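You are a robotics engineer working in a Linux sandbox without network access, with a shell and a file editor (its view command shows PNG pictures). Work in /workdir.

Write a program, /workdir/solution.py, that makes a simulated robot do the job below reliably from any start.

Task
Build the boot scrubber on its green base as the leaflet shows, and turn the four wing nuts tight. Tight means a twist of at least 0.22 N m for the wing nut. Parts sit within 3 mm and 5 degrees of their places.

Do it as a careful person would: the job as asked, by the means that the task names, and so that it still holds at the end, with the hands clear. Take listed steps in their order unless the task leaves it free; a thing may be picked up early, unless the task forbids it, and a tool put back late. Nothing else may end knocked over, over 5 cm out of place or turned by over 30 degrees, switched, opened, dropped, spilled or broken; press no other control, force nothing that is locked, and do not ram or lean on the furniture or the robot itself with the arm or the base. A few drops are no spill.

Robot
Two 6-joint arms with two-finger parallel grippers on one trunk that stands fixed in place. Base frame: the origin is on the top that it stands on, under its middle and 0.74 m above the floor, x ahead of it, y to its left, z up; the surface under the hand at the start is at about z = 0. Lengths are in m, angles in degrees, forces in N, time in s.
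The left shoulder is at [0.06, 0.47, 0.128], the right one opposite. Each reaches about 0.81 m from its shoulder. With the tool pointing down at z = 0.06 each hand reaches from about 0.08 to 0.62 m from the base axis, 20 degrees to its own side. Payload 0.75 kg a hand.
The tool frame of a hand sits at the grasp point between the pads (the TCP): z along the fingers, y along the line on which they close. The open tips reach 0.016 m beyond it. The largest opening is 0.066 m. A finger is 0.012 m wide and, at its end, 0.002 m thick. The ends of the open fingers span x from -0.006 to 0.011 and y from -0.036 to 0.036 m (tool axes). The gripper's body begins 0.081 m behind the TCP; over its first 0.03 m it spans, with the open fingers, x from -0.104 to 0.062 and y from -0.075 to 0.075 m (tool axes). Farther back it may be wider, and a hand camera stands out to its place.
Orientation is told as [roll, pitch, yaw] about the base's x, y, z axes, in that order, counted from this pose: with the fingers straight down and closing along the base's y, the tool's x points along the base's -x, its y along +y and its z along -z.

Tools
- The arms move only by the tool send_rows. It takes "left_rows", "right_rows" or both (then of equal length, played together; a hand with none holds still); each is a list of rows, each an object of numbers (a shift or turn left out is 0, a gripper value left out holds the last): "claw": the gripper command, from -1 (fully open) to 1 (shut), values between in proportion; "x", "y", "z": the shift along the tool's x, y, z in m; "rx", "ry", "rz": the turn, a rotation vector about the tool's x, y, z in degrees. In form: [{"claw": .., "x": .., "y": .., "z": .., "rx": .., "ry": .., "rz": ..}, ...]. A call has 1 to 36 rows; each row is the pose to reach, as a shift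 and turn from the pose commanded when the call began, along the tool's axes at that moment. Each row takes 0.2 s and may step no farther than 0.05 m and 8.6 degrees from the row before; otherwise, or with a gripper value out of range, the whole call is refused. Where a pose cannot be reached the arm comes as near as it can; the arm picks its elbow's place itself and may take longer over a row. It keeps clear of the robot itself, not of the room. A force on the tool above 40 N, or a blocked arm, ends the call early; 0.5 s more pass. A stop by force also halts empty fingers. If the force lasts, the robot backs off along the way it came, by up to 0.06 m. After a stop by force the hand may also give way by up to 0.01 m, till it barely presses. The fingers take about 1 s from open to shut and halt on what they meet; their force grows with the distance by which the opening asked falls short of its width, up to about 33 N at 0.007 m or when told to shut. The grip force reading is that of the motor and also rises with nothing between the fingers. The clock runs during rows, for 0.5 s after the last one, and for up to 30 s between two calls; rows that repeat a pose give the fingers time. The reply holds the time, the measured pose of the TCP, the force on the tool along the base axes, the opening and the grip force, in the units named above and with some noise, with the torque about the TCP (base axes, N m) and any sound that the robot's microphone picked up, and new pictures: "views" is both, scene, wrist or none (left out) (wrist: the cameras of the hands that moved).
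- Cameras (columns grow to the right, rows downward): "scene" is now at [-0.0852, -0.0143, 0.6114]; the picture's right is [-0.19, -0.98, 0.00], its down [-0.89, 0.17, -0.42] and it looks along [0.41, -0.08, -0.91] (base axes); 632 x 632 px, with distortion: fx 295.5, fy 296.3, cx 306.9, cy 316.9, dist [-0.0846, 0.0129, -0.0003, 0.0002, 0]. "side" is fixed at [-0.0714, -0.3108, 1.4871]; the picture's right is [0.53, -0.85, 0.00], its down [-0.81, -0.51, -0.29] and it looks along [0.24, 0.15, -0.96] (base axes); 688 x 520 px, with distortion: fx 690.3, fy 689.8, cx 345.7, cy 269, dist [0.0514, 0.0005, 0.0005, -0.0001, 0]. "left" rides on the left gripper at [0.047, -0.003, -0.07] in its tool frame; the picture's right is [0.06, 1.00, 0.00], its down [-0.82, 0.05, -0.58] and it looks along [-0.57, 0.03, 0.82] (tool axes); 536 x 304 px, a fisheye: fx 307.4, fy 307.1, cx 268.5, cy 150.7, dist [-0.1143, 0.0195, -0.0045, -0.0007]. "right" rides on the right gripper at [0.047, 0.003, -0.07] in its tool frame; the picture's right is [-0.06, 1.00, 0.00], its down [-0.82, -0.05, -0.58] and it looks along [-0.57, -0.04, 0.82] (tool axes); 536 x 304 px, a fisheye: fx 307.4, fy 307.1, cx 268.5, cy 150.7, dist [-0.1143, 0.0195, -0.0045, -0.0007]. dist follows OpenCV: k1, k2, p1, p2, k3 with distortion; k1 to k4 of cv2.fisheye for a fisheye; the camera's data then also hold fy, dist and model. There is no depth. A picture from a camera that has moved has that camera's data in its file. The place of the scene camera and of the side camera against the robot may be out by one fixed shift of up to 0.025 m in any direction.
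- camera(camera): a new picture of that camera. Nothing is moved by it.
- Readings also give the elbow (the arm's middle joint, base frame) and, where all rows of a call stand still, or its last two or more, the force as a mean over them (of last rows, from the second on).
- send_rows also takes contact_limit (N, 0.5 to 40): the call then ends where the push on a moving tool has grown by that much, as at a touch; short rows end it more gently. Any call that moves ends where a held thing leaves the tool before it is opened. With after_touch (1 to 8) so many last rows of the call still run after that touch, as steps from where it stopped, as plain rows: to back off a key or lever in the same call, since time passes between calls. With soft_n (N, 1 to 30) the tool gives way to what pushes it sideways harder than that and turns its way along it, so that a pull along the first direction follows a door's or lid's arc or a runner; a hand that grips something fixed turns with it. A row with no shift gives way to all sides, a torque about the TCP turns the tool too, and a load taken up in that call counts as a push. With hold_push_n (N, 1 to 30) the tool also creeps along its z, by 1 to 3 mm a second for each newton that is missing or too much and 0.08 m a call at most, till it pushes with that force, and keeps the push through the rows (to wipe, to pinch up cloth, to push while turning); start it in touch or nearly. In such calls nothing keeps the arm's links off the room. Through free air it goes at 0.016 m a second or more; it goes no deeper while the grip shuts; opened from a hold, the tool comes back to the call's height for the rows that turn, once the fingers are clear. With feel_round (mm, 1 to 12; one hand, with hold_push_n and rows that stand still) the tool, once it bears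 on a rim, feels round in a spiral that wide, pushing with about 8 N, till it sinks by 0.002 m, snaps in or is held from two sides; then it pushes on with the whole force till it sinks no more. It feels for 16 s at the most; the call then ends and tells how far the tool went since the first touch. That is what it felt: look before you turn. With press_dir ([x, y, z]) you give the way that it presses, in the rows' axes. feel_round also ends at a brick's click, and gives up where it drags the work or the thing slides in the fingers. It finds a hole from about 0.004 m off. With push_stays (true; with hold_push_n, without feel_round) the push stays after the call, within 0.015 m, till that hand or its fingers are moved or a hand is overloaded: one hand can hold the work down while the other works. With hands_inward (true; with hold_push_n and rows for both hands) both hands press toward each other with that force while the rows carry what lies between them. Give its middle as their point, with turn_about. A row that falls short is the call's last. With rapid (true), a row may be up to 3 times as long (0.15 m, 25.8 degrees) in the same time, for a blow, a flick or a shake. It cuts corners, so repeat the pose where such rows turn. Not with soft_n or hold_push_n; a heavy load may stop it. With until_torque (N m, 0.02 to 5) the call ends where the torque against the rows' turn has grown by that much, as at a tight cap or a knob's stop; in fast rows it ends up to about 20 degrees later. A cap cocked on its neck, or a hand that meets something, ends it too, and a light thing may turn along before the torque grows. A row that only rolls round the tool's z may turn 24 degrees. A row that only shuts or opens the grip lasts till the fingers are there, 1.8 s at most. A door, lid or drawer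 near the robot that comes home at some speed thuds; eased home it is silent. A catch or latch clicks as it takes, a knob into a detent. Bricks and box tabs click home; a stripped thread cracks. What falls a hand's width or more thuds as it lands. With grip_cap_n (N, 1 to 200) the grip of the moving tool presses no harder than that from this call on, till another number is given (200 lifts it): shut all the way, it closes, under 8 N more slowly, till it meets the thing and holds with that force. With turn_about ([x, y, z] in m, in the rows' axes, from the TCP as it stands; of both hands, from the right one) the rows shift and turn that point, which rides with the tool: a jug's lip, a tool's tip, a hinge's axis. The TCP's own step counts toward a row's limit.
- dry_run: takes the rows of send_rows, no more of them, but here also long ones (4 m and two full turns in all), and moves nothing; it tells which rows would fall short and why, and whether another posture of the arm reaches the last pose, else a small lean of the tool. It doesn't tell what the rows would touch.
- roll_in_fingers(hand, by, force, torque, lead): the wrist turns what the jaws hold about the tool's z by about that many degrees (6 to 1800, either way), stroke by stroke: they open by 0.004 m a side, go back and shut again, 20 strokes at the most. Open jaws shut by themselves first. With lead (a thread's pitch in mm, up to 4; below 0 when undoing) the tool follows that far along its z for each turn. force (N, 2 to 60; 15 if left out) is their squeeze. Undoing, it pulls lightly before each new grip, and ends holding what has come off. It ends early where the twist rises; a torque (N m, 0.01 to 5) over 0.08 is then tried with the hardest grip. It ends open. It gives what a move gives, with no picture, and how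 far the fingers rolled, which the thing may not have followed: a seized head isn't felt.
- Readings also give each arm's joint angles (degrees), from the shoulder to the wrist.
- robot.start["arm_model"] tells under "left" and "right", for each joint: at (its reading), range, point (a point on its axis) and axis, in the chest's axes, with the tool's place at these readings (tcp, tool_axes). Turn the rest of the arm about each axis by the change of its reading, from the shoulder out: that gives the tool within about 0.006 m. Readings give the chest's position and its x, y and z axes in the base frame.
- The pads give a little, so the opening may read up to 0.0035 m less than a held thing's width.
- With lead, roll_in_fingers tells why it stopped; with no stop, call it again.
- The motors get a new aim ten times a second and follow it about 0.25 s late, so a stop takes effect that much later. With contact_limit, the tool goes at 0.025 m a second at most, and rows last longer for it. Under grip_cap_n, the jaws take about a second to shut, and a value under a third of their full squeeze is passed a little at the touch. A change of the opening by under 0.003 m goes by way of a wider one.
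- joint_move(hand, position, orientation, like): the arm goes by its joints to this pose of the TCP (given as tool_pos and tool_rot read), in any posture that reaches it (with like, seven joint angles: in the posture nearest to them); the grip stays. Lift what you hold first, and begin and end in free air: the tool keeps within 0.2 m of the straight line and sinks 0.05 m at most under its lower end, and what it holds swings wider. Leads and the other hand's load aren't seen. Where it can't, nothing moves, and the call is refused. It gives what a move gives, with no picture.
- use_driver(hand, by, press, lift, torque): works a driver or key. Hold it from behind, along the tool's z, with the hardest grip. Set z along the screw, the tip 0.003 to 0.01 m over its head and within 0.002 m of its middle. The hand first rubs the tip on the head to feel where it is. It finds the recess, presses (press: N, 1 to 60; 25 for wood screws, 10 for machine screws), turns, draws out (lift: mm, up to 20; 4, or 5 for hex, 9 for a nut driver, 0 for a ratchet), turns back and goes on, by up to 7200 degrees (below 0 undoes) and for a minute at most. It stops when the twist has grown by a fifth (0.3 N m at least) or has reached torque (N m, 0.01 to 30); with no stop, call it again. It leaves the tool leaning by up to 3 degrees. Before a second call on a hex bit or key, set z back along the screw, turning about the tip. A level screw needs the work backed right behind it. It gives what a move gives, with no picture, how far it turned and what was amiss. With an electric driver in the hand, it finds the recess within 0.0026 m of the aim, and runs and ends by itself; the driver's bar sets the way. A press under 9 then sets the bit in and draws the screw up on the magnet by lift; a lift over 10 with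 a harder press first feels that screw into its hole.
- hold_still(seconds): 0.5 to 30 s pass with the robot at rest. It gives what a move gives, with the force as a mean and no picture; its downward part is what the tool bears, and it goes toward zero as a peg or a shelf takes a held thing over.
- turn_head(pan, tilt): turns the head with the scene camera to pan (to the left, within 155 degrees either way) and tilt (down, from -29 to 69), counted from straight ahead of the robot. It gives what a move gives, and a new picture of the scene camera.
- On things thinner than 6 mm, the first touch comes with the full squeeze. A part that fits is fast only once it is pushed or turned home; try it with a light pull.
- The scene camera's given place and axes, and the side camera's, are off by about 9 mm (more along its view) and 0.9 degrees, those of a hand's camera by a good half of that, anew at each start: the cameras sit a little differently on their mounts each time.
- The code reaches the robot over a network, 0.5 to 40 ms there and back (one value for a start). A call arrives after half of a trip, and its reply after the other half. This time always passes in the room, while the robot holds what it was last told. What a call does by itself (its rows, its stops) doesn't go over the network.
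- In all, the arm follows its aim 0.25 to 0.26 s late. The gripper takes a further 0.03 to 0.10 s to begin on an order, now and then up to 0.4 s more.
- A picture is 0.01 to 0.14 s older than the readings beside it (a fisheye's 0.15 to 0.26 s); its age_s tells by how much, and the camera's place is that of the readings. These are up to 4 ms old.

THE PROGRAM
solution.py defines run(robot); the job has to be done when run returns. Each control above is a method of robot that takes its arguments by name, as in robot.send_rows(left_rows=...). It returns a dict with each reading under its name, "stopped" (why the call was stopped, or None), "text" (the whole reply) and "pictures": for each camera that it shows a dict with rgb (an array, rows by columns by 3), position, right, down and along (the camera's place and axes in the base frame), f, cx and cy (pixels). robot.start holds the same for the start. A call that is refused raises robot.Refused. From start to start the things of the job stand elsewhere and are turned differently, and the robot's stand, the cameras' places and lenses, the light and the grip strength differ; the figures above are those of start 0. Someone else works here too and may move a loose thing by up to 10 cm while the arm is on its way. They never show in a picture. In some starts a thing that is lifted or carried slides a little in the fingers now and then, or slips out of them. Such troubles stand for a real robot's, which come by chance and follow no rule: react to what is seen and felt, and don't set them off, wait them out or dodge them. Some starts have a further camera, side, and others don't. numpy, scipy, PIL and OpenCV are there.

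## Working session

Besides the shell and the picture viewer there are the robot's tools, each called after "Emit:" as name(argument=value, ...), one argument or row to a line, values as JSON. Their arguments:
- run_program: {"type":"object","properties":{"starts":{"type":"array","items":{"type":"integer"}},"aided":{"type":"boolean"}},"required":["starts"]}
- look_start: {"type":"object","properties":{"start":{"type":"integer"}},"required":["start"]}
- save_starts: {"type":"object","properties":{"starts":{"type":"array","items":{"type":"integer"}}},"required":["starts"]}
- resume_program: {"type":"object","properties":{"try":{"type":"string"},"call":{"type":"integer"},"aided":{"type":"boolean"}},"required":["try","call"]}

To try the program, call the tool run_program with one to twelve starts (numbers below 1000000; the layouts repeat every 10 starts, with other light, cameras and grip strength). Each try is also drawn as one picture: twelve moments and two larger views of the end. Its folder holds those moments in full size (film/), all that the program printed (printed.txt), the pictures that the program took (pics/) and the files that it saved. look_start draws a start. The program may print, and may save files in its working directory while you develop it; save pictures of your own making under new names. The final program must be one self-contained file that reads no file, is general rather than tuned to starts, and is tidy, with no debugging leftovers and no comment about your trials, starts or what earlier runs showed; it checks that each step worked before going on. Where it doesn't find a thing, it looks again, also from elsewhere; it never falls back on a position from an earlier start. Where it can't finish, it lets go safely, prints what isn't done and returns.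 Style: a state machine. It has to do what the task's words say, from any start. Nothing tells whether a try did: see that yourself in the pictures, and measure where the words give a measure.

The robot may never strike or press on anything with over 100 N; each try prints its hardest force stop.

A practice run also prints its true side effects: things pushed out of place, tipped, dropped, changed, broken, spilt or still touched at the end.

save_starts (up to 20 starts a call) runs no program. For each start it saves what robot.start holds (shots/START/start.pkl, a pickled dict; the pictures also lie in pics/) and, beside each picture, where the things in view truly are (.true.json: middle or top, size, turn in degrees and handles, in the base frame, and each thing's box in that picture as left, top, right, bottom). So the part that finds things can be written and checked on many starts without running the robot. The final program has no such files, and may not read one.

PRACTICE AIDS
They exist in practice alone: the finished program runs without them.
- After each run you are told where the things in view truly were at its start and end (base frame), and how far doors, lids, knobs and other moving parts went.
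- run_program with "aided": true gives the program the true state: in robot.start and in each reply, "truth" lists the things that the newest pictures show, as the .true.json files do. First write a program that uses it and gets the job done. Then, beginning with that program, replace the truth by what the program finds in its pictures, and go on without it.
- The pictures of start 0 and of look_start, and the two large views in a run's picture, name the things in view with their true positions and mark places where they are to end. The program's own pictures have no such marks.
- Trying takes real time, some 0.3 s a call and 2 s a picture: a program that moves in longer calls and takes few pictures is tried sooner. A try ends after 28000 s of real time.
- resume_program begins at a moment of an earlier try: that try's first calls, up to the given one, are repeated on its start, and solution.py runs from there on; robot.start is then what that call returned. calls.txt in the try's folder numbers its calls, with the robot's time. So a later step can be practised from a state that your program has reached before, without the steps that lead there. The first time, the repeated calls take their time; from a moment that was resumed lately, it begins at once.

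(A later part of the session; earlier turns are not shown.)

View /workdir/v/m.png

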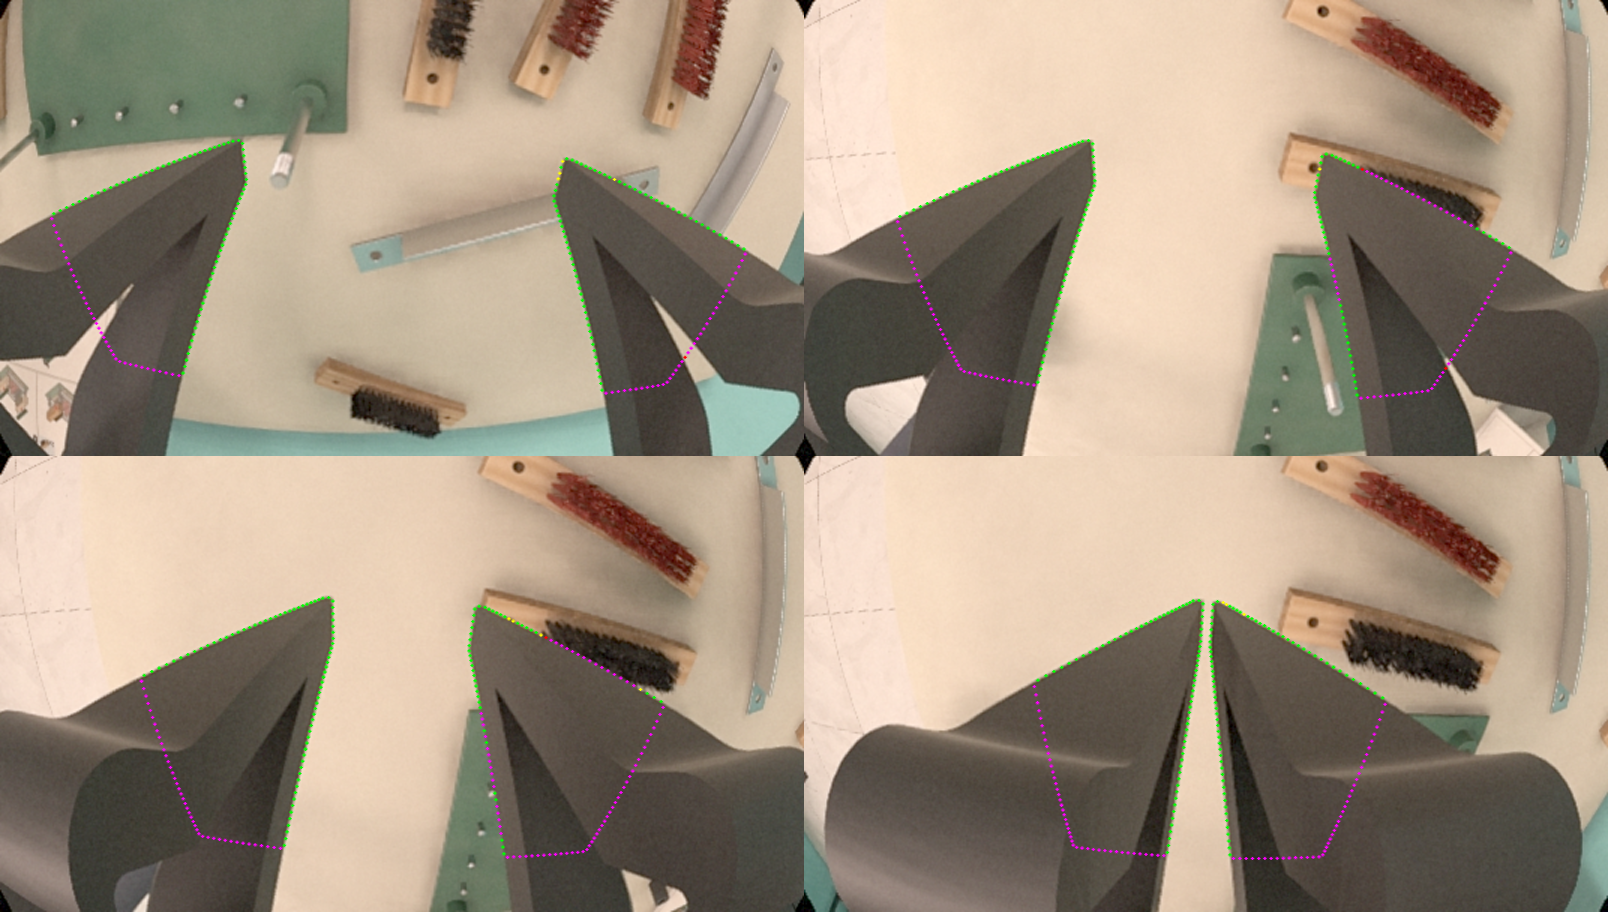

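```bash
cd /workdir; ls; ls src dev runs; wc -l src/* dev/*.py
```

```text
dev
pics
runs
shots
solution.py
src
start0
v
dev:
ba.py
e1.py
e2.py
e3.py
e4.py
exp_head.py
geo.py
kin.py
lib.py
mk.py
mont.py
t1.py
t2.py
t3.py
t4.py

runs:
002_start0
003_start0
004_start4
005_start20
005_start21
005_start22
006_start23
006_start24
006_start25
006_start26
006_start27
006_start28
006_start29

src:
a_head.py
c_solids.py
d_vision.py
   77 src/a_head.py
   87 src/c_solids.py
  199 src/d_vision.py
   44 dev/ba.py
   13 dev/e1.py
   23 dev/e2.py
   36 dev/e3.py
   43 dev/e4.py
   37 dev/exp_head.py
   27 dev/geo.py
   31 dev/kin.py
   23 dev/lib.py
   13 dev/mk.py
   19 dev/mont.py
   25 dev/t1.py
   19 dev/t2.py
   16 dev/t3.py
   26 dev/t4.py
  758 total
```

```bash
cd /workdir; cat src/a_head.py src/c_solids.py src/d_vision.py
```

```text
"""Builds the boot scrubber on its green base with two soft arms and three cameras."""

import itertools

import cv2
import numpy as np
from scipy import ndimage
from scipy.optimize import least_squares
from scipy.spatial import ConvexHull
from scipy.spatial.transform import Rotation

MM = 0.001
DEG = np.pi / 180
X, Y, Z = np.eye(3)


# ---------------------------------------------------------------- poses (4 x 4 matrices)

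def pose(position=(0, 0, 0), rotation=None):
    result = np.eye(4)
    result[:3, 3] = position
    if rotation is not None:
        result[:3, :3] = rotation
    return result


def turn(vector):
    """Rotation matrix of a rotation vector."""
    return cv2.Rodrigues(np.asarray(vector, float))[0]


def turn_vector(rotation):
    return Rotation.from_matrix(rotation[:3, :3]).as_rotvec()


def flat_pose(x, y, z, yaw):
    return pose((x, y, z), turn(Z * yaw))


def inverse(frame):
    return pose(-frame[:3, :3].T @ frame[:3, 3], frame[:3, :3].T)


def carry(frame, points):
    return np.asarray(points, float) @ frame[:3, :3].T + frame[:3, 3]


def nudged(frame, step):
    """The pose shifted by step[:3] and turned about its own origin by step[3:], in outer axes."""
    return pose(frame[:3, 3] + step[:3], turn(step[3:]) @ frame[:3, :3])


def gap(frame, other):
    """The step that nudges `other` into `frame`."""
    return np.r_[frame[:3, 3] - other[:3, 3], turn_vector(frame[:3, :3] @ other[:3, :3].T)]


def raised(frame, height):
    return pose(Z * height) @ frame


def yaw_of(frame):
    return np.arctan2(frame[1, 0], frame[0, 0])


def wrap(angle, period=2 * np.pi):
    return (angle + period / 2) % period - period / 2


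def norm(vectors):
    return np.linalg.norm(vectors, axis=-1)


def unit(vectors):
    return vectors / np.maximum(norm(vectors), 1e-12)[..., None]


# ---------------------------------------------------------------- shapes

TABLE, GREEN, WOOD, BLACK, RED, YELLOW, HOLE, STEEL, CLUTTER = range(9)
COLOURS = np.array([(200, 190, 160), (55, 100, 68), (200, 152, 105), (38, 38, 38), (105, 30, 24),
                    (165, 125, 30), (45, 35, 25), (150, 160, 160), (0, 0, 0)], np.float32)


class Solid:
    """A convex piece of one material. Only `sharp` pieces have an outline worth fitting."""

    def __init__(self, corners, material, sharp=True):
        self.corners, self.material, self.sharp = np.asarray(corners, float), material, sharp
        hull = ConvexHull(self.corners)
        _, first, face = np.unique(hull.equations.round(5) + 0.0, axis=0, return_index=True,
                                   return_inverse=True)
        self.planes = hull.equations[first]
        edges = [(*np.delete(hull.simplices[i], k), face[i], face[j])
                 for i, neighbours in enumerate(hull.neighbors) for k, j in enumerate(neighbours)
                 if i < j and face[i] != face[j]]
        edges = np.array(edges)
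        self.ends, self.faces = self.corners[edges[:, :2]], self.planes[edges[:, 2:]]
        self.middle = (self.corners.min(0) + self.corners.max(0)) / 2
        self.radius = norm(self.corners - self.middle).max()

    def entry(self, eye, rays):
        """How far each unit ray from the eye runs before it enters (inf if it misses)."""
        depth = np.full(len(rays), np.inf)
        offset = self.middle - eye
        near = np.flatnonzero(offset @ offset - np.maximum(rays @ offset, 0) ** 2 < self.radius ** 2)
        if len(near):
            slope = rays[near] @ self.planes[:, :3].T + 1e-12
            reach = -(self.planes[:, :3] @ eye + self.planes[:, 3]) / slope
            enter = np.where(slope < 0, reach, 0).max(1)
            leave = np.where(slope > 0, reach, np.inf).min(1)
            depth[near] = np.where(enter < leave, enter, np.inf)
        return depth


def box(xs, ys, zs, material, sharp=True):
    return Solid(np.array(list(itertools.product(xs, ys, zs))) * MM, material, sharp)


def lathe(x, y, profile, material, sides=16, sharp=True):
    """An upright round piece; the profile lists (radius, height) in mm."""
    angles = np.arange(sides) * 2 * np.pi / sides
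    swell = 2 / (1 + np.cos(np.pi / sides))
    return Solid(np.array([(x + swell * r * np.cos(a), y + swell * r * np.sin(a), z)
                           for r, z in profile for a in angles]) * MM, material, sharp)


def mouth(x, y, z, radius, material=HOLE):
    """The opening of a hole in a top face."""
    return lathe(x, y, [(radius, z - 0.05), (radius, z + 0.05)], material)


class Body:
    def __init__(self, solids, frame):
        self.solids, self.frame = solids, frame

    def outline(self, eye):
        """Ends, inner point and material of the edges that bound each piece as seen from the eye."""
        local = np.r_[carry(inverse(self.frame), eye), 1]
        ends, inner, material = [np.zeros((0, 2, 3))], [np.zeros((0, 3))], [np.zeros(0, int)]
        for solid in self.solids:
            if solid.sharp:
                front = solid.faces @ local > 0
                ends.append(solid.ends[front[:, 0] != front[:, 1]])
                inner.append(np.tile(solid.middle, (len(ends[-1]), 1)))
                material.append(np.full(len(ends[-1]), solid.material))
        return np.concatenate(ends), np.concatenate(inner), np.concatenate(material)

    def corners(self):
        return carry(self.frame, np.concatenate([solid.corners for solid in self.solids]))


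def cast(bodies, eye, rays):
    """Distance to and material of the first thing that each ray meets."""
    depth, material = np.full(len(rays), np.inf), np.full(len(rays), TABLE)
    for body in bodies:
        local_eye, local_rays = carry(inverse(body.frame), eye), rays @ body.frame[:3, :3]
        for solid in body.solids:
            entry = solid.entry(local_eye, local_rays)
            closer = entry < depth
            depth[closer], material[closer] = entry[closer], solid.material
    return depth, material


# ---------------------------------------------------------------- pictures and model fitting

TONES = np.array([(0.33, 0.33, 0.33), (1.0, -1.0, 0.0), (0.5, 0.5, -1.0)], np.float32)


class View:
    """A picture with its lens and the best known pose of its camera."""

    def __init__(self, picture, frame=None):
        self.rgb = np.asarray(picture["rgb"], np.float32)
        self.tones = cv2.GaussianBlur(self.rgb, (0, 0), 0.7) @ TONES.T
        self.focal = np.array([picture["f"], picture.get("fy", picture["f"])])
        self.centre = np.array([picture["cx"], picture["cy"]])
        self.dist = np.asarray(picture.get("dist", np.zeros(5)), float)
        self.fisheye = picture.get("model") == "fisheye"
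        axes = np.array([picture["right"], picture["down"], picture["along"]], float).T
        self.given = pose(picture["position"], Rotation.from_matrix(axes).as_matrix())
        self.frame = self.given if frame is None else frame
        self.screens = []

    @property
    def eye(self):
        return self.frame[:3, 3]

    def project(self, points):
        local = carry(inverse(self.frame), points)
        if self.fisheye:
            off_axis = np.maximum(norm(local[..., :2]), 1e-9)
            angle = np.arctan2(off_axis, local[..., 2])
            bent = angle * np.polyval(np.r_[self.dist[3::-1], 1], np.minimum(angle, 1.3) ** 2)
            plane = local[..., :2] * (bent / off_axis)[..., None]
        else:
            k1, k2, p1, p2, k3 = self.dist
            x, y = np.moveaxis(local[..., :2] / np.maximum(local[..., 2:], 1e-3), -1, 0)
            r2 = np.minimum(x * x + y * y, 3.0)
            scale = 1 + r2 * (k1 + r2 * (k2 + r2 * k3))
            plane = np.stack([x * scale + 2 * p1 * x * y + p2 * (r2 + 2 * x * x),
                              y * scale + 2 * p2 * x * y + p1 * (r2 + 2 * y * y)], -1)
        return plane * self.focal + self.centre

    def rays(self, pixels):
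        plane = ((np.asarray(pixels, float) - self.centre) / self.focal).reshape(-1, 1, 2)
        undistort = cv2.fisheye.undistortPoints if self.fisheye else cv2.undistortPoints
        plane = undistort(plane, np.eye(3), self.dist).reshape(-1, 2)
        return unit(np.c_[plane, np.ones(len(plane))]) @ self.frame[:3, :3].T

    def on_level(self, pixels, height):
        rays = self.rays(pixels)
        return self.eye + rays * ((height - self.eye[2]) / np.minimum(rays[:, 2:], -1e-3))

    def shows(self, pixels, margin=3):
        size = np.array(self.rgb.shape[1::-1]) - 1
        inside = ((pixels >= margin) & (pixels <= size - margin)).all(-1)
        return inside & (norm(pixels - self.centre) < 285) if self.fisheye else inside

    def sample(self, image, pixels):
        grid = np.asarray(pixels, np.float32).reshape(len(pixels), -1, 2)
        values = cv2.remap(image, grid, None, cv2.INTER_LINEAR, borderMode=cv2.BORDER_REPLICATE)
        return values.reshape(pixels.shape[:-1] + image.shape[2:])


class Edges:
    """Points on a body's visible outline, with the colour step expected across each."""

    def __init__(self, view, body, scene, spacing=4.0, clearance=3.0):
        self.view, self.body = view, body
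        ends, inner, material = body.outline(view.eye)
        ends_seen = view.project(carry(body.frame, ends))
        length = np.minimum(norm(ends_seen[:, 1] - ends_seen[:, 0]), 600) / spacing
        count = np.maximum(np.round(length), 1).astype(int)
        edge = np.repeat(np.arange(len(ends)), count)
        along = (np.arange(len(edge)) - np.repeat(np.cumsum(count) - count, count) + 0.5) / count[edge]
        run = ends[edge, 1] - ends[edge, 0]
        points = ends[edge, 0] + run * along[:, None]
        pixels = view.project(carry(body.frame, points))
        tangent = unit(view.project(carry(body.frame, points + unit(run) * 1e-4)) - pixels)
        inward = view.project(carry(body.frame, points + unit(inner[edge] - points) * 1e-4)) - pixels
        normal = tangent[:, ::-1] * (1, -1)
        normal *= -np.sign((normal * inward).sum(1))[:, None]
        self.points, self.pixels, self.normal = points, pixels, normal
        self.weight, self.inside = np.minimum(length / count, 1)[edge], material[edge]
        self.outside = np.full(len(edge), TABLE)
        self.keep(view.shows(pixels) & (self.weight > 0.02))
        self.whole = self.weight.sum()
        if len(self.points):
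            self.drop_hidden(list(scene) + view.screens, clearance)

    def keep(self, chosen):
        for name in ("points", "pixels", "normal", "weight", "inside", "outside"):
            setattr(self, name, getattr(self, name)[chosen])

    def drop_hidden(self, scene, clearance):
        view = self.view
        distance = norm(carry(self.body.frame, self.points) - view.eye)
        offsets = np.array([-clearance, -0.3, 1.5, clearance])[:, None, None]
        rays = view.rays(self.pixels + offsets * self.normal)
        depth, material = (a.reshape(4, -1) for a in cast(scene, view.eye, rays))
        covered = (depth < distance - 4 * MM) & (material != self.inside)
        self.outside = material[2]
        self.keep(~covered.any(0) & (material[1] == self.inside) & (depth[1] > distance - 12 * MM)
                  & (material[2] != self.inside) & (material[2:] != CLUTTER).all(0))

    def response(self, pixels):
        """How well the picture steps as expected at pixels of shape (edge points, any, 2)."""
        view, normal = self.view, self.normal[:, None]
        side = normal[..., ::-1] * (1.2, -1.2)
        step = sum(view.sample(view.tones, pixels + shift - normal * 0.8)
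                   - view.sample(view.tones, pixels + shift + normal * 0.8) for shift in (-side, 0, side)) / 3
        size = norm(step)
        expected = unit((COLOURS[self.inside] - COLOURS[self.outside]) @ TONES.T)
        agreement = np.maximum((step * expected[:, None]).sum(-1) / np.maximum(size, 1e-6), 0) ** 2
        mirror = (self.inside == STEEL) | (self.outside == STEEL)
        return size * np.where(mirror[:, None], 0.7, agreement)

    def search(self, reach):
        """The best step across each edge point: its offset in pixels and the trust in it."""
        offsets = np.arange(-reach - 0.5, reach + 0.6, 0.5)
        score = self.response(self.pixels[:, None] + offsets[:, None] * self.normal[:, None])
        left, middle, right = score[:, :-2], score[:, 1:-1], score[:, 2:]
        peaks = np.where((middle >= left) & (middle > right), middle, 0)
        best = (np.sqrt(peaks) * np.exp(-0.5 * (offsets[1:-1] / reach) ** 2)).argmax(1)
        rows = np.arange(len(best))
        left, middle, right, peak = (a[rows, best] for a in (left, middle, right, peaks))
        fraction = np.clip(0.5 * (right - left) / np.maximum(2 * middle - left - right, 1e-6), -0.5, 0.5)
        return offsets[1:-1][best] + 0.5 * fraction, np.clip((peak - 3) / 12, 0, 1)

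    def best_shift(self, reach, stride=2):
        """The shift of the whole outline in the picture that suits best, and its score."""
        steps = np.arange(-reach, reach + 0.1, stride)
        shifts = np.array(list(itertools.product(steps, steps)))
        score = self.weight @ np.minimum(self.response(self.pixels[:, None] + shifts), 20)
        return shifts[score.argmax()], score.max()

    def slopes(self):
        """How far each point moves across its edge in the picture per metre of shift."""
        world = carry(self.body.frame, self.points)
        moved = self.view.project(world[:, None] + np.eye(3) * 1e-5) - self.view.project(world)[:, None]
        return (moved * self.normal[:, None]).sum(-1) / 1e-5


class Belief:
    """A pose to be fitted (of a view or a body), tied to where it is believed to be."""

    def __init__(self, owner, shift, tilt, spin=None, pivot=None):
        self.owner, self.start = owner, owner.frame
        self.sigma = np.r_[np.broadcast_to(shift, 3), tilt, tilt, tilt if spin is None else spin]
        self.pivot = np.zeros(3) if pivot is None else carry(inverse(owner.frame), pivot)
        self.spread = self.sigma

    def centre(self):
        return self.owner.frame @ pose(self.pivot)

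    def strain(self):
        return gap(self.centre(), self.start @ pose(self.pivot)) / self.sigma

    def apply(self, step):
        self.owner.frame = nudged(self.centre(), step) @ pose(-self.pivot)


def fit(views, bodies, scene, beliefs, reaches=(6, 3, 2)):
    """Moves the believed poses till the bodies' outlines lie on the edges in the pictures.

    Returns, for each (view, body), the length of outline that matched and the length looked for."""
    sigma = np.concatenate([belief.sigma for belief in beliefs])
    support = {}
    for reach in reaches:
        found = []
        for view, body in itertools.product(views, bodies):
            edges = Edges(view, body, scene)
            support[view, body] = (0.0, edges.weight.sum())
            if len(edges.points):
                offset, trust = edges.search(reach)
                found.append((edges, edges.pixels + offset[:, None] * edges.normal, trust))
        for scale in (reach / 2, reach / 3, reach / 4):
            matrix = np.eye(len(sigma))
            vector = -np.concatenate([belief.strain() for belief in beliefs])
            for edges, target, trust in found:
                world = carry(edges.body.frame, edges.points)
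                miss = ((target - edges.view.project(world)) * edges.normal).sum(1)
                slopes = edges.slopes()
                jacobian = np.zeros((len(miss), len(sigma)))
                for i, belief in enumerate(beliefs):
                    if belief.owner in (edges.view, edges.body):
                        lever = np.cross(world - belief.centre()[:3, 3], slopes)
                        jacobian[:, 6 * i:6 * i + 6] = np.c_[slopes, lever] * (1 if belief.owner is edges.body else -1)
                jacobian *= sigma
                weight = edges.weight * trust / (1 + (miss / scale) ** 2) ** 2
                matrix += jacobian.T @ (jacobian * weight[:, None])
                vector += jacobian.T @ (weight * miss)
                support[edges.view, edges.body] = (edges.weight @ ((trust > 0.25) & (abs(miss) < 1)),
                                                   edges.weight.sum())
            covariance = np.linalg.inv(matrix)
            step, spread = covariance @ vector * sigma, np.sqrt(np.diag(covariance)) * sigma
            for i, belief in enumerate(beliefs):
                belief.apply(step[6 * i:6 * i + 6])
                belief.spread = spread[6 * i:6 * i + 6]
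    return support
```

```bash
cd /workdir/dev; cat lib.py mk.py kin.py ba.py t1.py t2.py t4.py e4.py
```

```text
import glob,pickle,os,sys,json,time
SRC='/workdir/src'
def source(upto='z'):
    return ''.join(open(f).read() for f in sorted(glob.glob(SRC+'/[a-z]_*.py')) if os.path.basename(f)[0]<=upto)
for _f in sorted(glob.glob(SRC+'/[a-z]_*.py')): exec(compile(open(_f).read(),_f,'exec'))
np.set_printoptions(precision=3,suppress=True,linewidth=170)
from mont import mont
def draw(view,bodies,scene,scale=2,reach=2,crop=None,gamma=1.0):
    im=np.clip((view.rgb[...,::-1]/255)**gamma*255,0,255).astype(np.uint8)
    im=cv2.resize(im,None,fx=scale,fy=scale,interpolation=cv2.INTER_CUBIC)
    for b in bodies:
        e=Edges(view,b,scene)
        if not len(e.points): continue
        off,tr=e.search(reach)
        for p,o,t in zip(e.pixels,off,tr):
            c=(0,255,0) if t>0.25 and abs(o)<0.5 else (0,255,255) if t>0.25 and abs(o)<1 else (0,0,255) if t>0.25 else (255,0,255)
            q=(p+0.5)*scale-0.5
            cv2.circle(im,(int(q[0]*8),int(q[1]*8)),8,c,-1,cv2.LINE_AA,3)
    if crop is not None:
        x0,y0,x1,y1=[max(0,int(c*scale)) for c in crop]; im=im[y0:y1,x0:x1]
    return im
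R0=np.diag([-1.,1,-1])
def tool(r,side): return pose(r[side+'_tool_pos'],Rotation.from_euler('xyz',r[side+'_tool_rot'],degrees=True).as_matrix()@R0)
"""mk.py exp.py: builds a stand-alone solution.py from src + dev helpers + the experiment"""
import sys,re,glob
src=''.join(open(f).read() for f in sorted(glob.glob('/workdir/src/[a-z]_*.py')))
extra='''
import pickle,time,os,sys
np.set_printoptions(precision=3,suppress=True,linewidth=170)
R0=np.diag([-1.,1,-1])
def tool(r,side): return pose(r[side+'_tool_pos'],Rotation.from_euler('xyz',r[side+'_tool_rot'],degrees=True).as_matrix()@R0)
'''
for f in sys.argv[1:]:
    t=open(f).read().split("if __name__==")[0]
    extra+=re.sub(r'^from (lib|kin|t\d+|e\d+) import \*\n','',t,flags=re.M)
open('/workdir/solution.py','w').write(src+(extra if sys.argv[1:] else ''))
from lib import *
SH={'left':np.array([0.06,0.47,0.128]),'right':np.array([0.06,-0.47,0.128])}
UP=np.array([0.06,0,0.3]); FORE=0.3; HAND=0.1997
TOOL=np.array([[0,0,1.],[0,1,0],[-1,0,0]])  # tool axes with the hand pointing along +x
AX=[Z,Y,Y,X,Y,X]
def chain(side,q):
    T=pose(SH[side]); out=[]
    for a,ang,off in zip(AX,q-np.array([0,0,np.pi/2,0,0,0]),[(0,0,0),(0,0,0),UP,(FORE,0,0),(0,0,0),(0,0,0)]):
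        T=T@pose(off,turn(a*ang)); out.append(T)
    return out,T@pose((HAND,0,0),TOOL)
def fk(side,q): return chain(side,q)[1]
def jac(side,q):
    Ts,T=chain(side,q); A=np.array([t[:3,:3]@a for t,a in zip(Ts,AX)]); P=np.array([t[:3,3] for t in Ts])
    return np.r_[np.cross(A,T[:3,3]-P).T,A.T]
def ik(side,T):
    w=T[:3,3]-HAND*T[:3,2]-SH[side]; q1=np.arctan2(w[1],w[0]); r=np.hypot(w[0],w[1]); d=norm(w); a=norm(UP)
    c=np.clip((d*d-a*a-FORE**2)/(2*a*FORE),-1,1); bend=np.arccos(c); off=np.arctan2(UP[0],UP[2])
    q2=np.arctan2(r,w[2])-np.arctan2(FORE*np.sin(bend),a+FORE*np.cos(bend))-off; q3=bend+off
    M=(turn(Z*q1)@turn(Y*(q2+q3-np.pi/2))).T@T[:3,:3]@TOOL.T
    return np.r_[q1,q2,q3,Rotation.from_matrix(M).as_euler('XYX')]
def qread(r,side):
    q=np.delete(r[side+'_joint angles'],2)*DEG
    return q*([-1,1,1,-1,1,-1] if side=='left' else 1)
if __name__=='__main__':
    L=pickle.load(open('../runs/004_start4/log.pkl','rb'))
    for k,l in enumerate(L):
        tag,side,p,R,r=l
        if side=='left' and tag in('cal','step','step0') or k<10 and tag=='cal':
            T=tool(r,side); q=ik(side,T); qc=ik(side,pose(p,R))
            tau=jac(side,q).T@np.r_[r.get(side+'_mean force',r[side+'_wrist_force']),r[side+'_wrist_torque']]
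            print(k,tag,(q/DEG).round(2),np.abs(q-qread(r,side)).max().round(4),((qc-q)/DEG).round(2),tau.round(2))
from lib import *
def attach(edges):
    """index of the two body corners that each edge point lies between"""
    A=[];B=[];n=0
    for s in edges.body.solids:
        if s.sharp:
            idx=np.linalg.norm(s.ends[:,:,None]-s.corners[None,None],axis=-1).argmin(-1)+n
            A+=list(idx[:,0]);B+=list(idx[:,1])
        n+=len(s.corners)
    C=np.concatenate([s.corners for s in edges.body.solids]); A=np.array(A);B=np.array(B)
    d=C[B]-C[A]; P=edges.points
    t=np.clip(((P@d.T)-(C[A]*d).sum(1))/(d*d).sum(1),0,1)
    k=norm(C[A][None]+t[...,None]*d[None]-P[:,None]).argmin(1)
    return A[k],B[k],t[np.arange(len(P)),k]
def bundle(items,make,g,free,beliefs,reach,gs=3.0,scale=None):
    """items: (view, body, scene, key); make(g,key)->solids. Schur over per-view beliefs."""
    keys={it[3] for it in items}
    corn=lambda gg,k:np.concatenate([s.corners for s in make(gg,k)])
    dC={k:np.array([(corn(dict(g,**{n:g[n]+0.01}),k)-corn(g,k))/0.01 for n in free]) for k in keys}
    ng=len(free); N=ng+6*len(beliefs); H=np.zeros((N,N)); b=np.zeros(N)
    H[:ng,:ng]=np.eye(ng)/gs**2
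    for i,bl in enumerate(beliefs):
        s=slice(ng+6*i,ng+6*i+6); H[s,s]=np.diag(1/bl.sigma**2); b[s]=-bl.strain()/bl.sigma
    allm=[]
    for v,body,scene,k in items:
        e=Edges(v,body,scene)
        if len(e.points)<3: continue
        off,tr=e.search(reach); a,c,t=attach(e); sl=e.slopes(); W=carry(body.frame,e.points)
        dP=dC[k][:,a]*(1-t)[None,:,None]+dC[k][:,c]*t[None,:,None]
        J=[(dP@body.frame[:3,:3].T*sl).sum(-1).T]; idx=list(range(ng))
        for i,bl in enumerate(beliefs):
            own=getattr(bl,'group',[bl.owner])
            if v in own or body in own:
                J.append(np.c_[sl,np.cross(W-bl.centre()[:3,3],sl)]*(1 if body in own else -1)); idx+=list(range(ng+6*i,ng+6*i+6))
        J=np.concatenate(J,1); w=e.weight*tr/(1+(off/(scale or reach/3))**2)**2
        H[np.ix_(idx,idx)]+=J.T@(J*w[:,None]); b[idx]+=J.T@(w*off); allm.append(off[tr>0.5])
    C=np.linalg.inv(H); x=C@b
    g=dict(g,**{n:round(float(g[n]+x[i]),3) for i,n in enumerate(free)})
    for i,bl in enumerate(beliefs):
        bl.apply(x[ng+6*i:ng+6*i+6])
        for o in getattr(bl,'group',[]): o.frame=bl.owner.frame
    for v,body,scene,k in items: body.solids=make(g,k)
    m=np.concatenate(allm); print('reach',reach,'n',len(m),'mad',np.median(abs(m)).round(3),{n:g[n] for n in free},np.sqrt(np.diag(C))[:ng].round(2))
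    return g
from lib import *
def base(g):
    S=[box((-g['px'],g['px']),(-g['py'],g['py']),(0,g['pt']),GREEN)]
    for sx in (-1,1):
        for sy in (-1,1):
            x,y=sx*g['sx'],sy*g['sy']
            S+=[lathe(x,y,[(g['br'],g['pt']),(g['br'],g['bh'])],GREEN),lathe(x,y,[(g['sr'],g['bh']),(g['sr'],g['sh']-0.8),(g['sr']-0.8,g['sh'])],STEEL)]
        for k in (-1.5,-.5,.5,1.5):
            S.append(lathe(sx*g['nx'],k*g['ny'],[(g['nr'],g['pt']),(g['nr'],g['nh']-g['nr']),(g['nr']*.75,g['nh']-g['nr']*.33),(g['nr']*.3,g['nh'])],STEEL,12))
    return S
G=dict(px=92,py=132,pt=8,sx=70,sy=115,br=10,bh=22,sr=4,sh=120,nx=68,ny=46,nr=3,nh=18)
if __name__=='__main__':
    L=pickle.load(open('../runs/004_start4/log.pkl','rb'))
    B=Body(base(G),flat_pose(.32,.045,0,0))
    ims=[]
    for k in (1,5,6,14,39,43):
        v=View(L[k][4]['pictures'][L[k][1]])
        t=time.time()
        e=Edges(v,B,[B]); sh,sc=e.best_shift(40)
        a,b=v.rays([v.centre,v.centre+sh]); v.frame=nudged(v.frame,np.r_[0,0,0,np.cross(b,a)])
        bl=Belief(v,0.02,5*DEG)
        s=fit([v],[B],[B],[bl],(14,10,6,4,3))
        print(k,sh,gap(v.frame,v.given)*[1e3,1e3,1e3,57.3,57.3,57.3],list(s.values()),time.time()-t)
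        ims.append(draw(v,[B],[B],1.6))
    mont(ims,'../v/m.png',2)
from t1 import *
L=pickle.load(open('../runs/004_start4/log.pkl','rb'))
obs={5:((858,0),[('c',1,-1,1217,25),('c',-1,-1,1556,55),('c',1,1,1252,348),('c',-1,1,1470,373),('s',1,-1,1200,143),('s',-1,-1,1568,169),('s',1,1,1243,458),('n',1,-1.5,1267,134),('n',1,-.5,1270,201),('n',1,.5,1273,260),('n',1,1.5,1277,308),('n',-1,.5,1473,277),('n',-1,1.5,1459,325)]),
6:((0,486),[('c',1,-1,363,580),('c',-1,-1,664,586),('c',1,1,392,912),('c',-1,1,610,911),('s',1,-1,369,665),('n',1,-1.5,405,684),('n',1,-.5,410,753),('n',1,.5,413,812),('n',1,1.5,416,862),('n',-1,-.5,617,754),('n',-1,.5,607,813),('n',-1,1.5,596,862)]),
14:((858,486),[('c',1,-1,1133,594),('c',1,1,1366,858),('s',1,-1,1143,792),('s',-1,-1,1603,609),('n',1,-1.5,1244,679),('n',1,-.5,1293,736),('n',1,.5,1330,780),('n',1,1.5,1360,819),('n',-1,-1.5,1504,568)]),
39:((0,972),[('c',1,1,575,1140),('c',1,-1,280,1307),('s',1,1,559,1281),('s',-1,1,295,1018),('s',1,-1,246,1410),('n',1,1.5,461,1173),('n',1,.5,402,1208),('n',1,-.5,350,1241),('n',1,-1.5,306,1268),('n',-1,.5,234,1061),('n',-1,-.5,190,1113),('n',-1,-1.5,159,1158)])}
names=['px','py','sx','sy','sh','nx','ny','nh']
V={k:View(L[k][4]['pictures'][L[k][1]]) for k in obs}
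def res(p):
    g=dict(G,**dict(zip(names,p[:8]))); out=[]
    for i,(k,(o,pts)) in enumerate(obs.items()):
        d=p[10+6*i:16+6*i]; V[k].frame=nudged(V[k].given,d*[1e-3,1e-3,1e-3,DEG,DEG,DEG])
        for t,a,b,u,v in pts:
            P={'c':(a*g['px'],b*g['py'],8),'s':(a*g['sx'],b*g['sy'],g['sh']),'n':(a*g['nx'],b*g['ny'],g['nh']-1.5)}[t]
            out+=list(V[k].project((np.array(P)+[p[8],p[9],0])*1e-3)-((np.array([u,v])-o+.5)/1.6-.5))
        out+=list(d/[10,10,10,8,8,8])
    return np.array(out)
s=least_squares(res,np.r_[[G[n] for n in names],320,45,np.zeros(24)],loss='soft_l1')
print(dict(zip(names,s.x[:8].round(1))),s.x[8:10]); print(s.x[10:].reshape(-1,6)); print(np.abs(s.fun).max(),s.fun.std())
from ba import *
def fingers(g,op):
    S=[]
    for s in (-1,1):
        P=[(x,s*(op*500+y),z) for z,xs,ys in ((g['z'],(g['x0'],g['x1']),(g['yi'],g['yo'])),(-25,(g['X0'],g['X1']),(g['Yi'],g['Yo']))) for x in xs for y in ys]
        S.append(Solid(np.array(P)*MM,BLACK))
    return S
g=dict(z=16,x0=-6,x1=6,yi=0,yo=2,X0=-20,X1=20,Yi=1,Yo=18)
items=[];bel=[]
for f in sorted(glob.glob('../runs/00[56]_start2*/log.pkl')):
    L=pickle.load(open(f,'rb'))
    for side in ('left','right'):
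        rs=[L[0][2]]+[l[2] for l in L if l[0]=='fingers']
        vs=[View(r['pictures'][side]) for r in rs]
        M=inverse(tool(rs[0],side))@vs[0].given
        for v,r in zip(vs,rs):
            v.frame=M; op=round(r[side+'_opening'],3); b=Body(fingers(g,op),pose()); items.append((v,b,[b],op))
        bl=Belief(vs[0],0.004,0.5*DEG); bl.group=vs; bel.append(bl)
        e=Edges(vs[2],items[-2][1],items[-2][2]); e.keep(e.points[:,2]>-0.005); sh,_=e.best_shift(36)
        a,b=vs[0].rays([vs[0].centre,vs[0].centre+sh]); bl.apply(np.r_[(a-b)*0.098,0,0,0])
        for v in vs: v.frame=vs[0].frame
    del L
for reach in (20,14,10,8,5,3,3,2):
    g=bundle(items,fingers,g,[n for n in g if n!='z'],bel,reach)
E=np.array([gap(b.owner.frame,b.start) for b in bel])*[1e3,1e3,1e3,57.3,57.3,57.3]; print(E.mean(0),E.std(0)); print(E[:8]); print(bel[0].start,bel[1].start)
mont([draw(it[0],[it[1]],it[2],1.5,gamma=0.6) for it in items[16:20]],'../v/m.png',2)
from kin import *
LOG=[]
def rpy(T): return [float(a) for a in Rotation.from_matrix(T[:3,:3]@R0).as_euler('xyz',degrees=True)]
def down(x,y,z,yaw): return pose((x,y,z),turn(Z*yaw)@R0)
def jm(robot,side,T,tag=''):
    q=ik(side,T)/DEG*([-1,1,1,-1,1,-1] if side=='left' else 1)
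    r=robot.joint_move(hand=side,position=[float(v) for v in T[:3,3]],orientation=rpy(T),like=[float(v) for v in np.insert(q,2,0)])
    print(tag,side,r['time_s'],gap(tool(r,side),T)*[1e3,1e3,1e3,57.3,57.3,57.3],r['stopped'])
    return r
def run(robot):
    t0=time.time()
    seed=int(abs(robot.start['left_tool_pos'][2]*1e4))
    truth=robot.start['truth']
    LOG.append(('start',None,robot.start))
    for side,s in (('left',1),('right',-1)):
        jm(robot,side,down(0.04,0.72*s,0.2,95*DEG*s),'park')
    for pan in (38,0,-38):
        r=robot.turn_head(pan=pan,tilt=55); LOG.append(('scene',None,r))
    last=None
    things=sorted(truth,key=lambda t:(t['centre'][1]>0.0,np.arctan2(t['centre'][0],abs(t['centre'][1])-0.47)))
    for t in things:
        c=np.array(t['centre']); side='left' if c[1]>0 else 'right'; s=1 if c[1]>0 else -1
        if last and last!=side: jm(robot,last,down(0.04,-0.72*s,0.2,-95*DEG*s),'park')
        last=side
        w=np.arctan2(*(c-SH[side])[1::-1])
        yaw=t['yaw']*DEG+(np.pi/2 if t['size'][1]>0.1 else 0)
        yaw=w+wrap(yaw-w,np.pi)
        back=0.075 if max(t['size'])>0.1 else 0.04
        if 'tube' in t['name']: yaw=w
        T=down(c[0]-back*np.cos(yaw),c[1]-back*np.sin(yaw),0.17,yaw)
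        try:
            jm(robot,side,T,t['name'])
            r=robot.send_rows(**{side+'_rows':[{},{}]},views='wrist'); LOG.append(('part',side,r,t))
        except robot.Refused as e: print('refused',e)
    r=jm(robot,last,down(0.04,0.72*s,0.2,95*DEG*s),'park')
    for side,s in (('left',1),('right',-1)):
        jm(robot,side,down(0.16,0.2*s,0.2,-90*DEG*s))
    for claw in (-0.4,0.15,0.95):
        rows=[dict(claw=claw)]*3
        r=robot.send_rows(left_rows=rows,right_rows=rows,views='wrist'); LOG.append(('fingers',None,r))
        print(claw,r['left_opening'],r['right_opening'],r['time_s'])
    pickle.dump(LOG,open('log.pkl','wb'))
    print('real',time.time()-t0); print('-'*1200)
```

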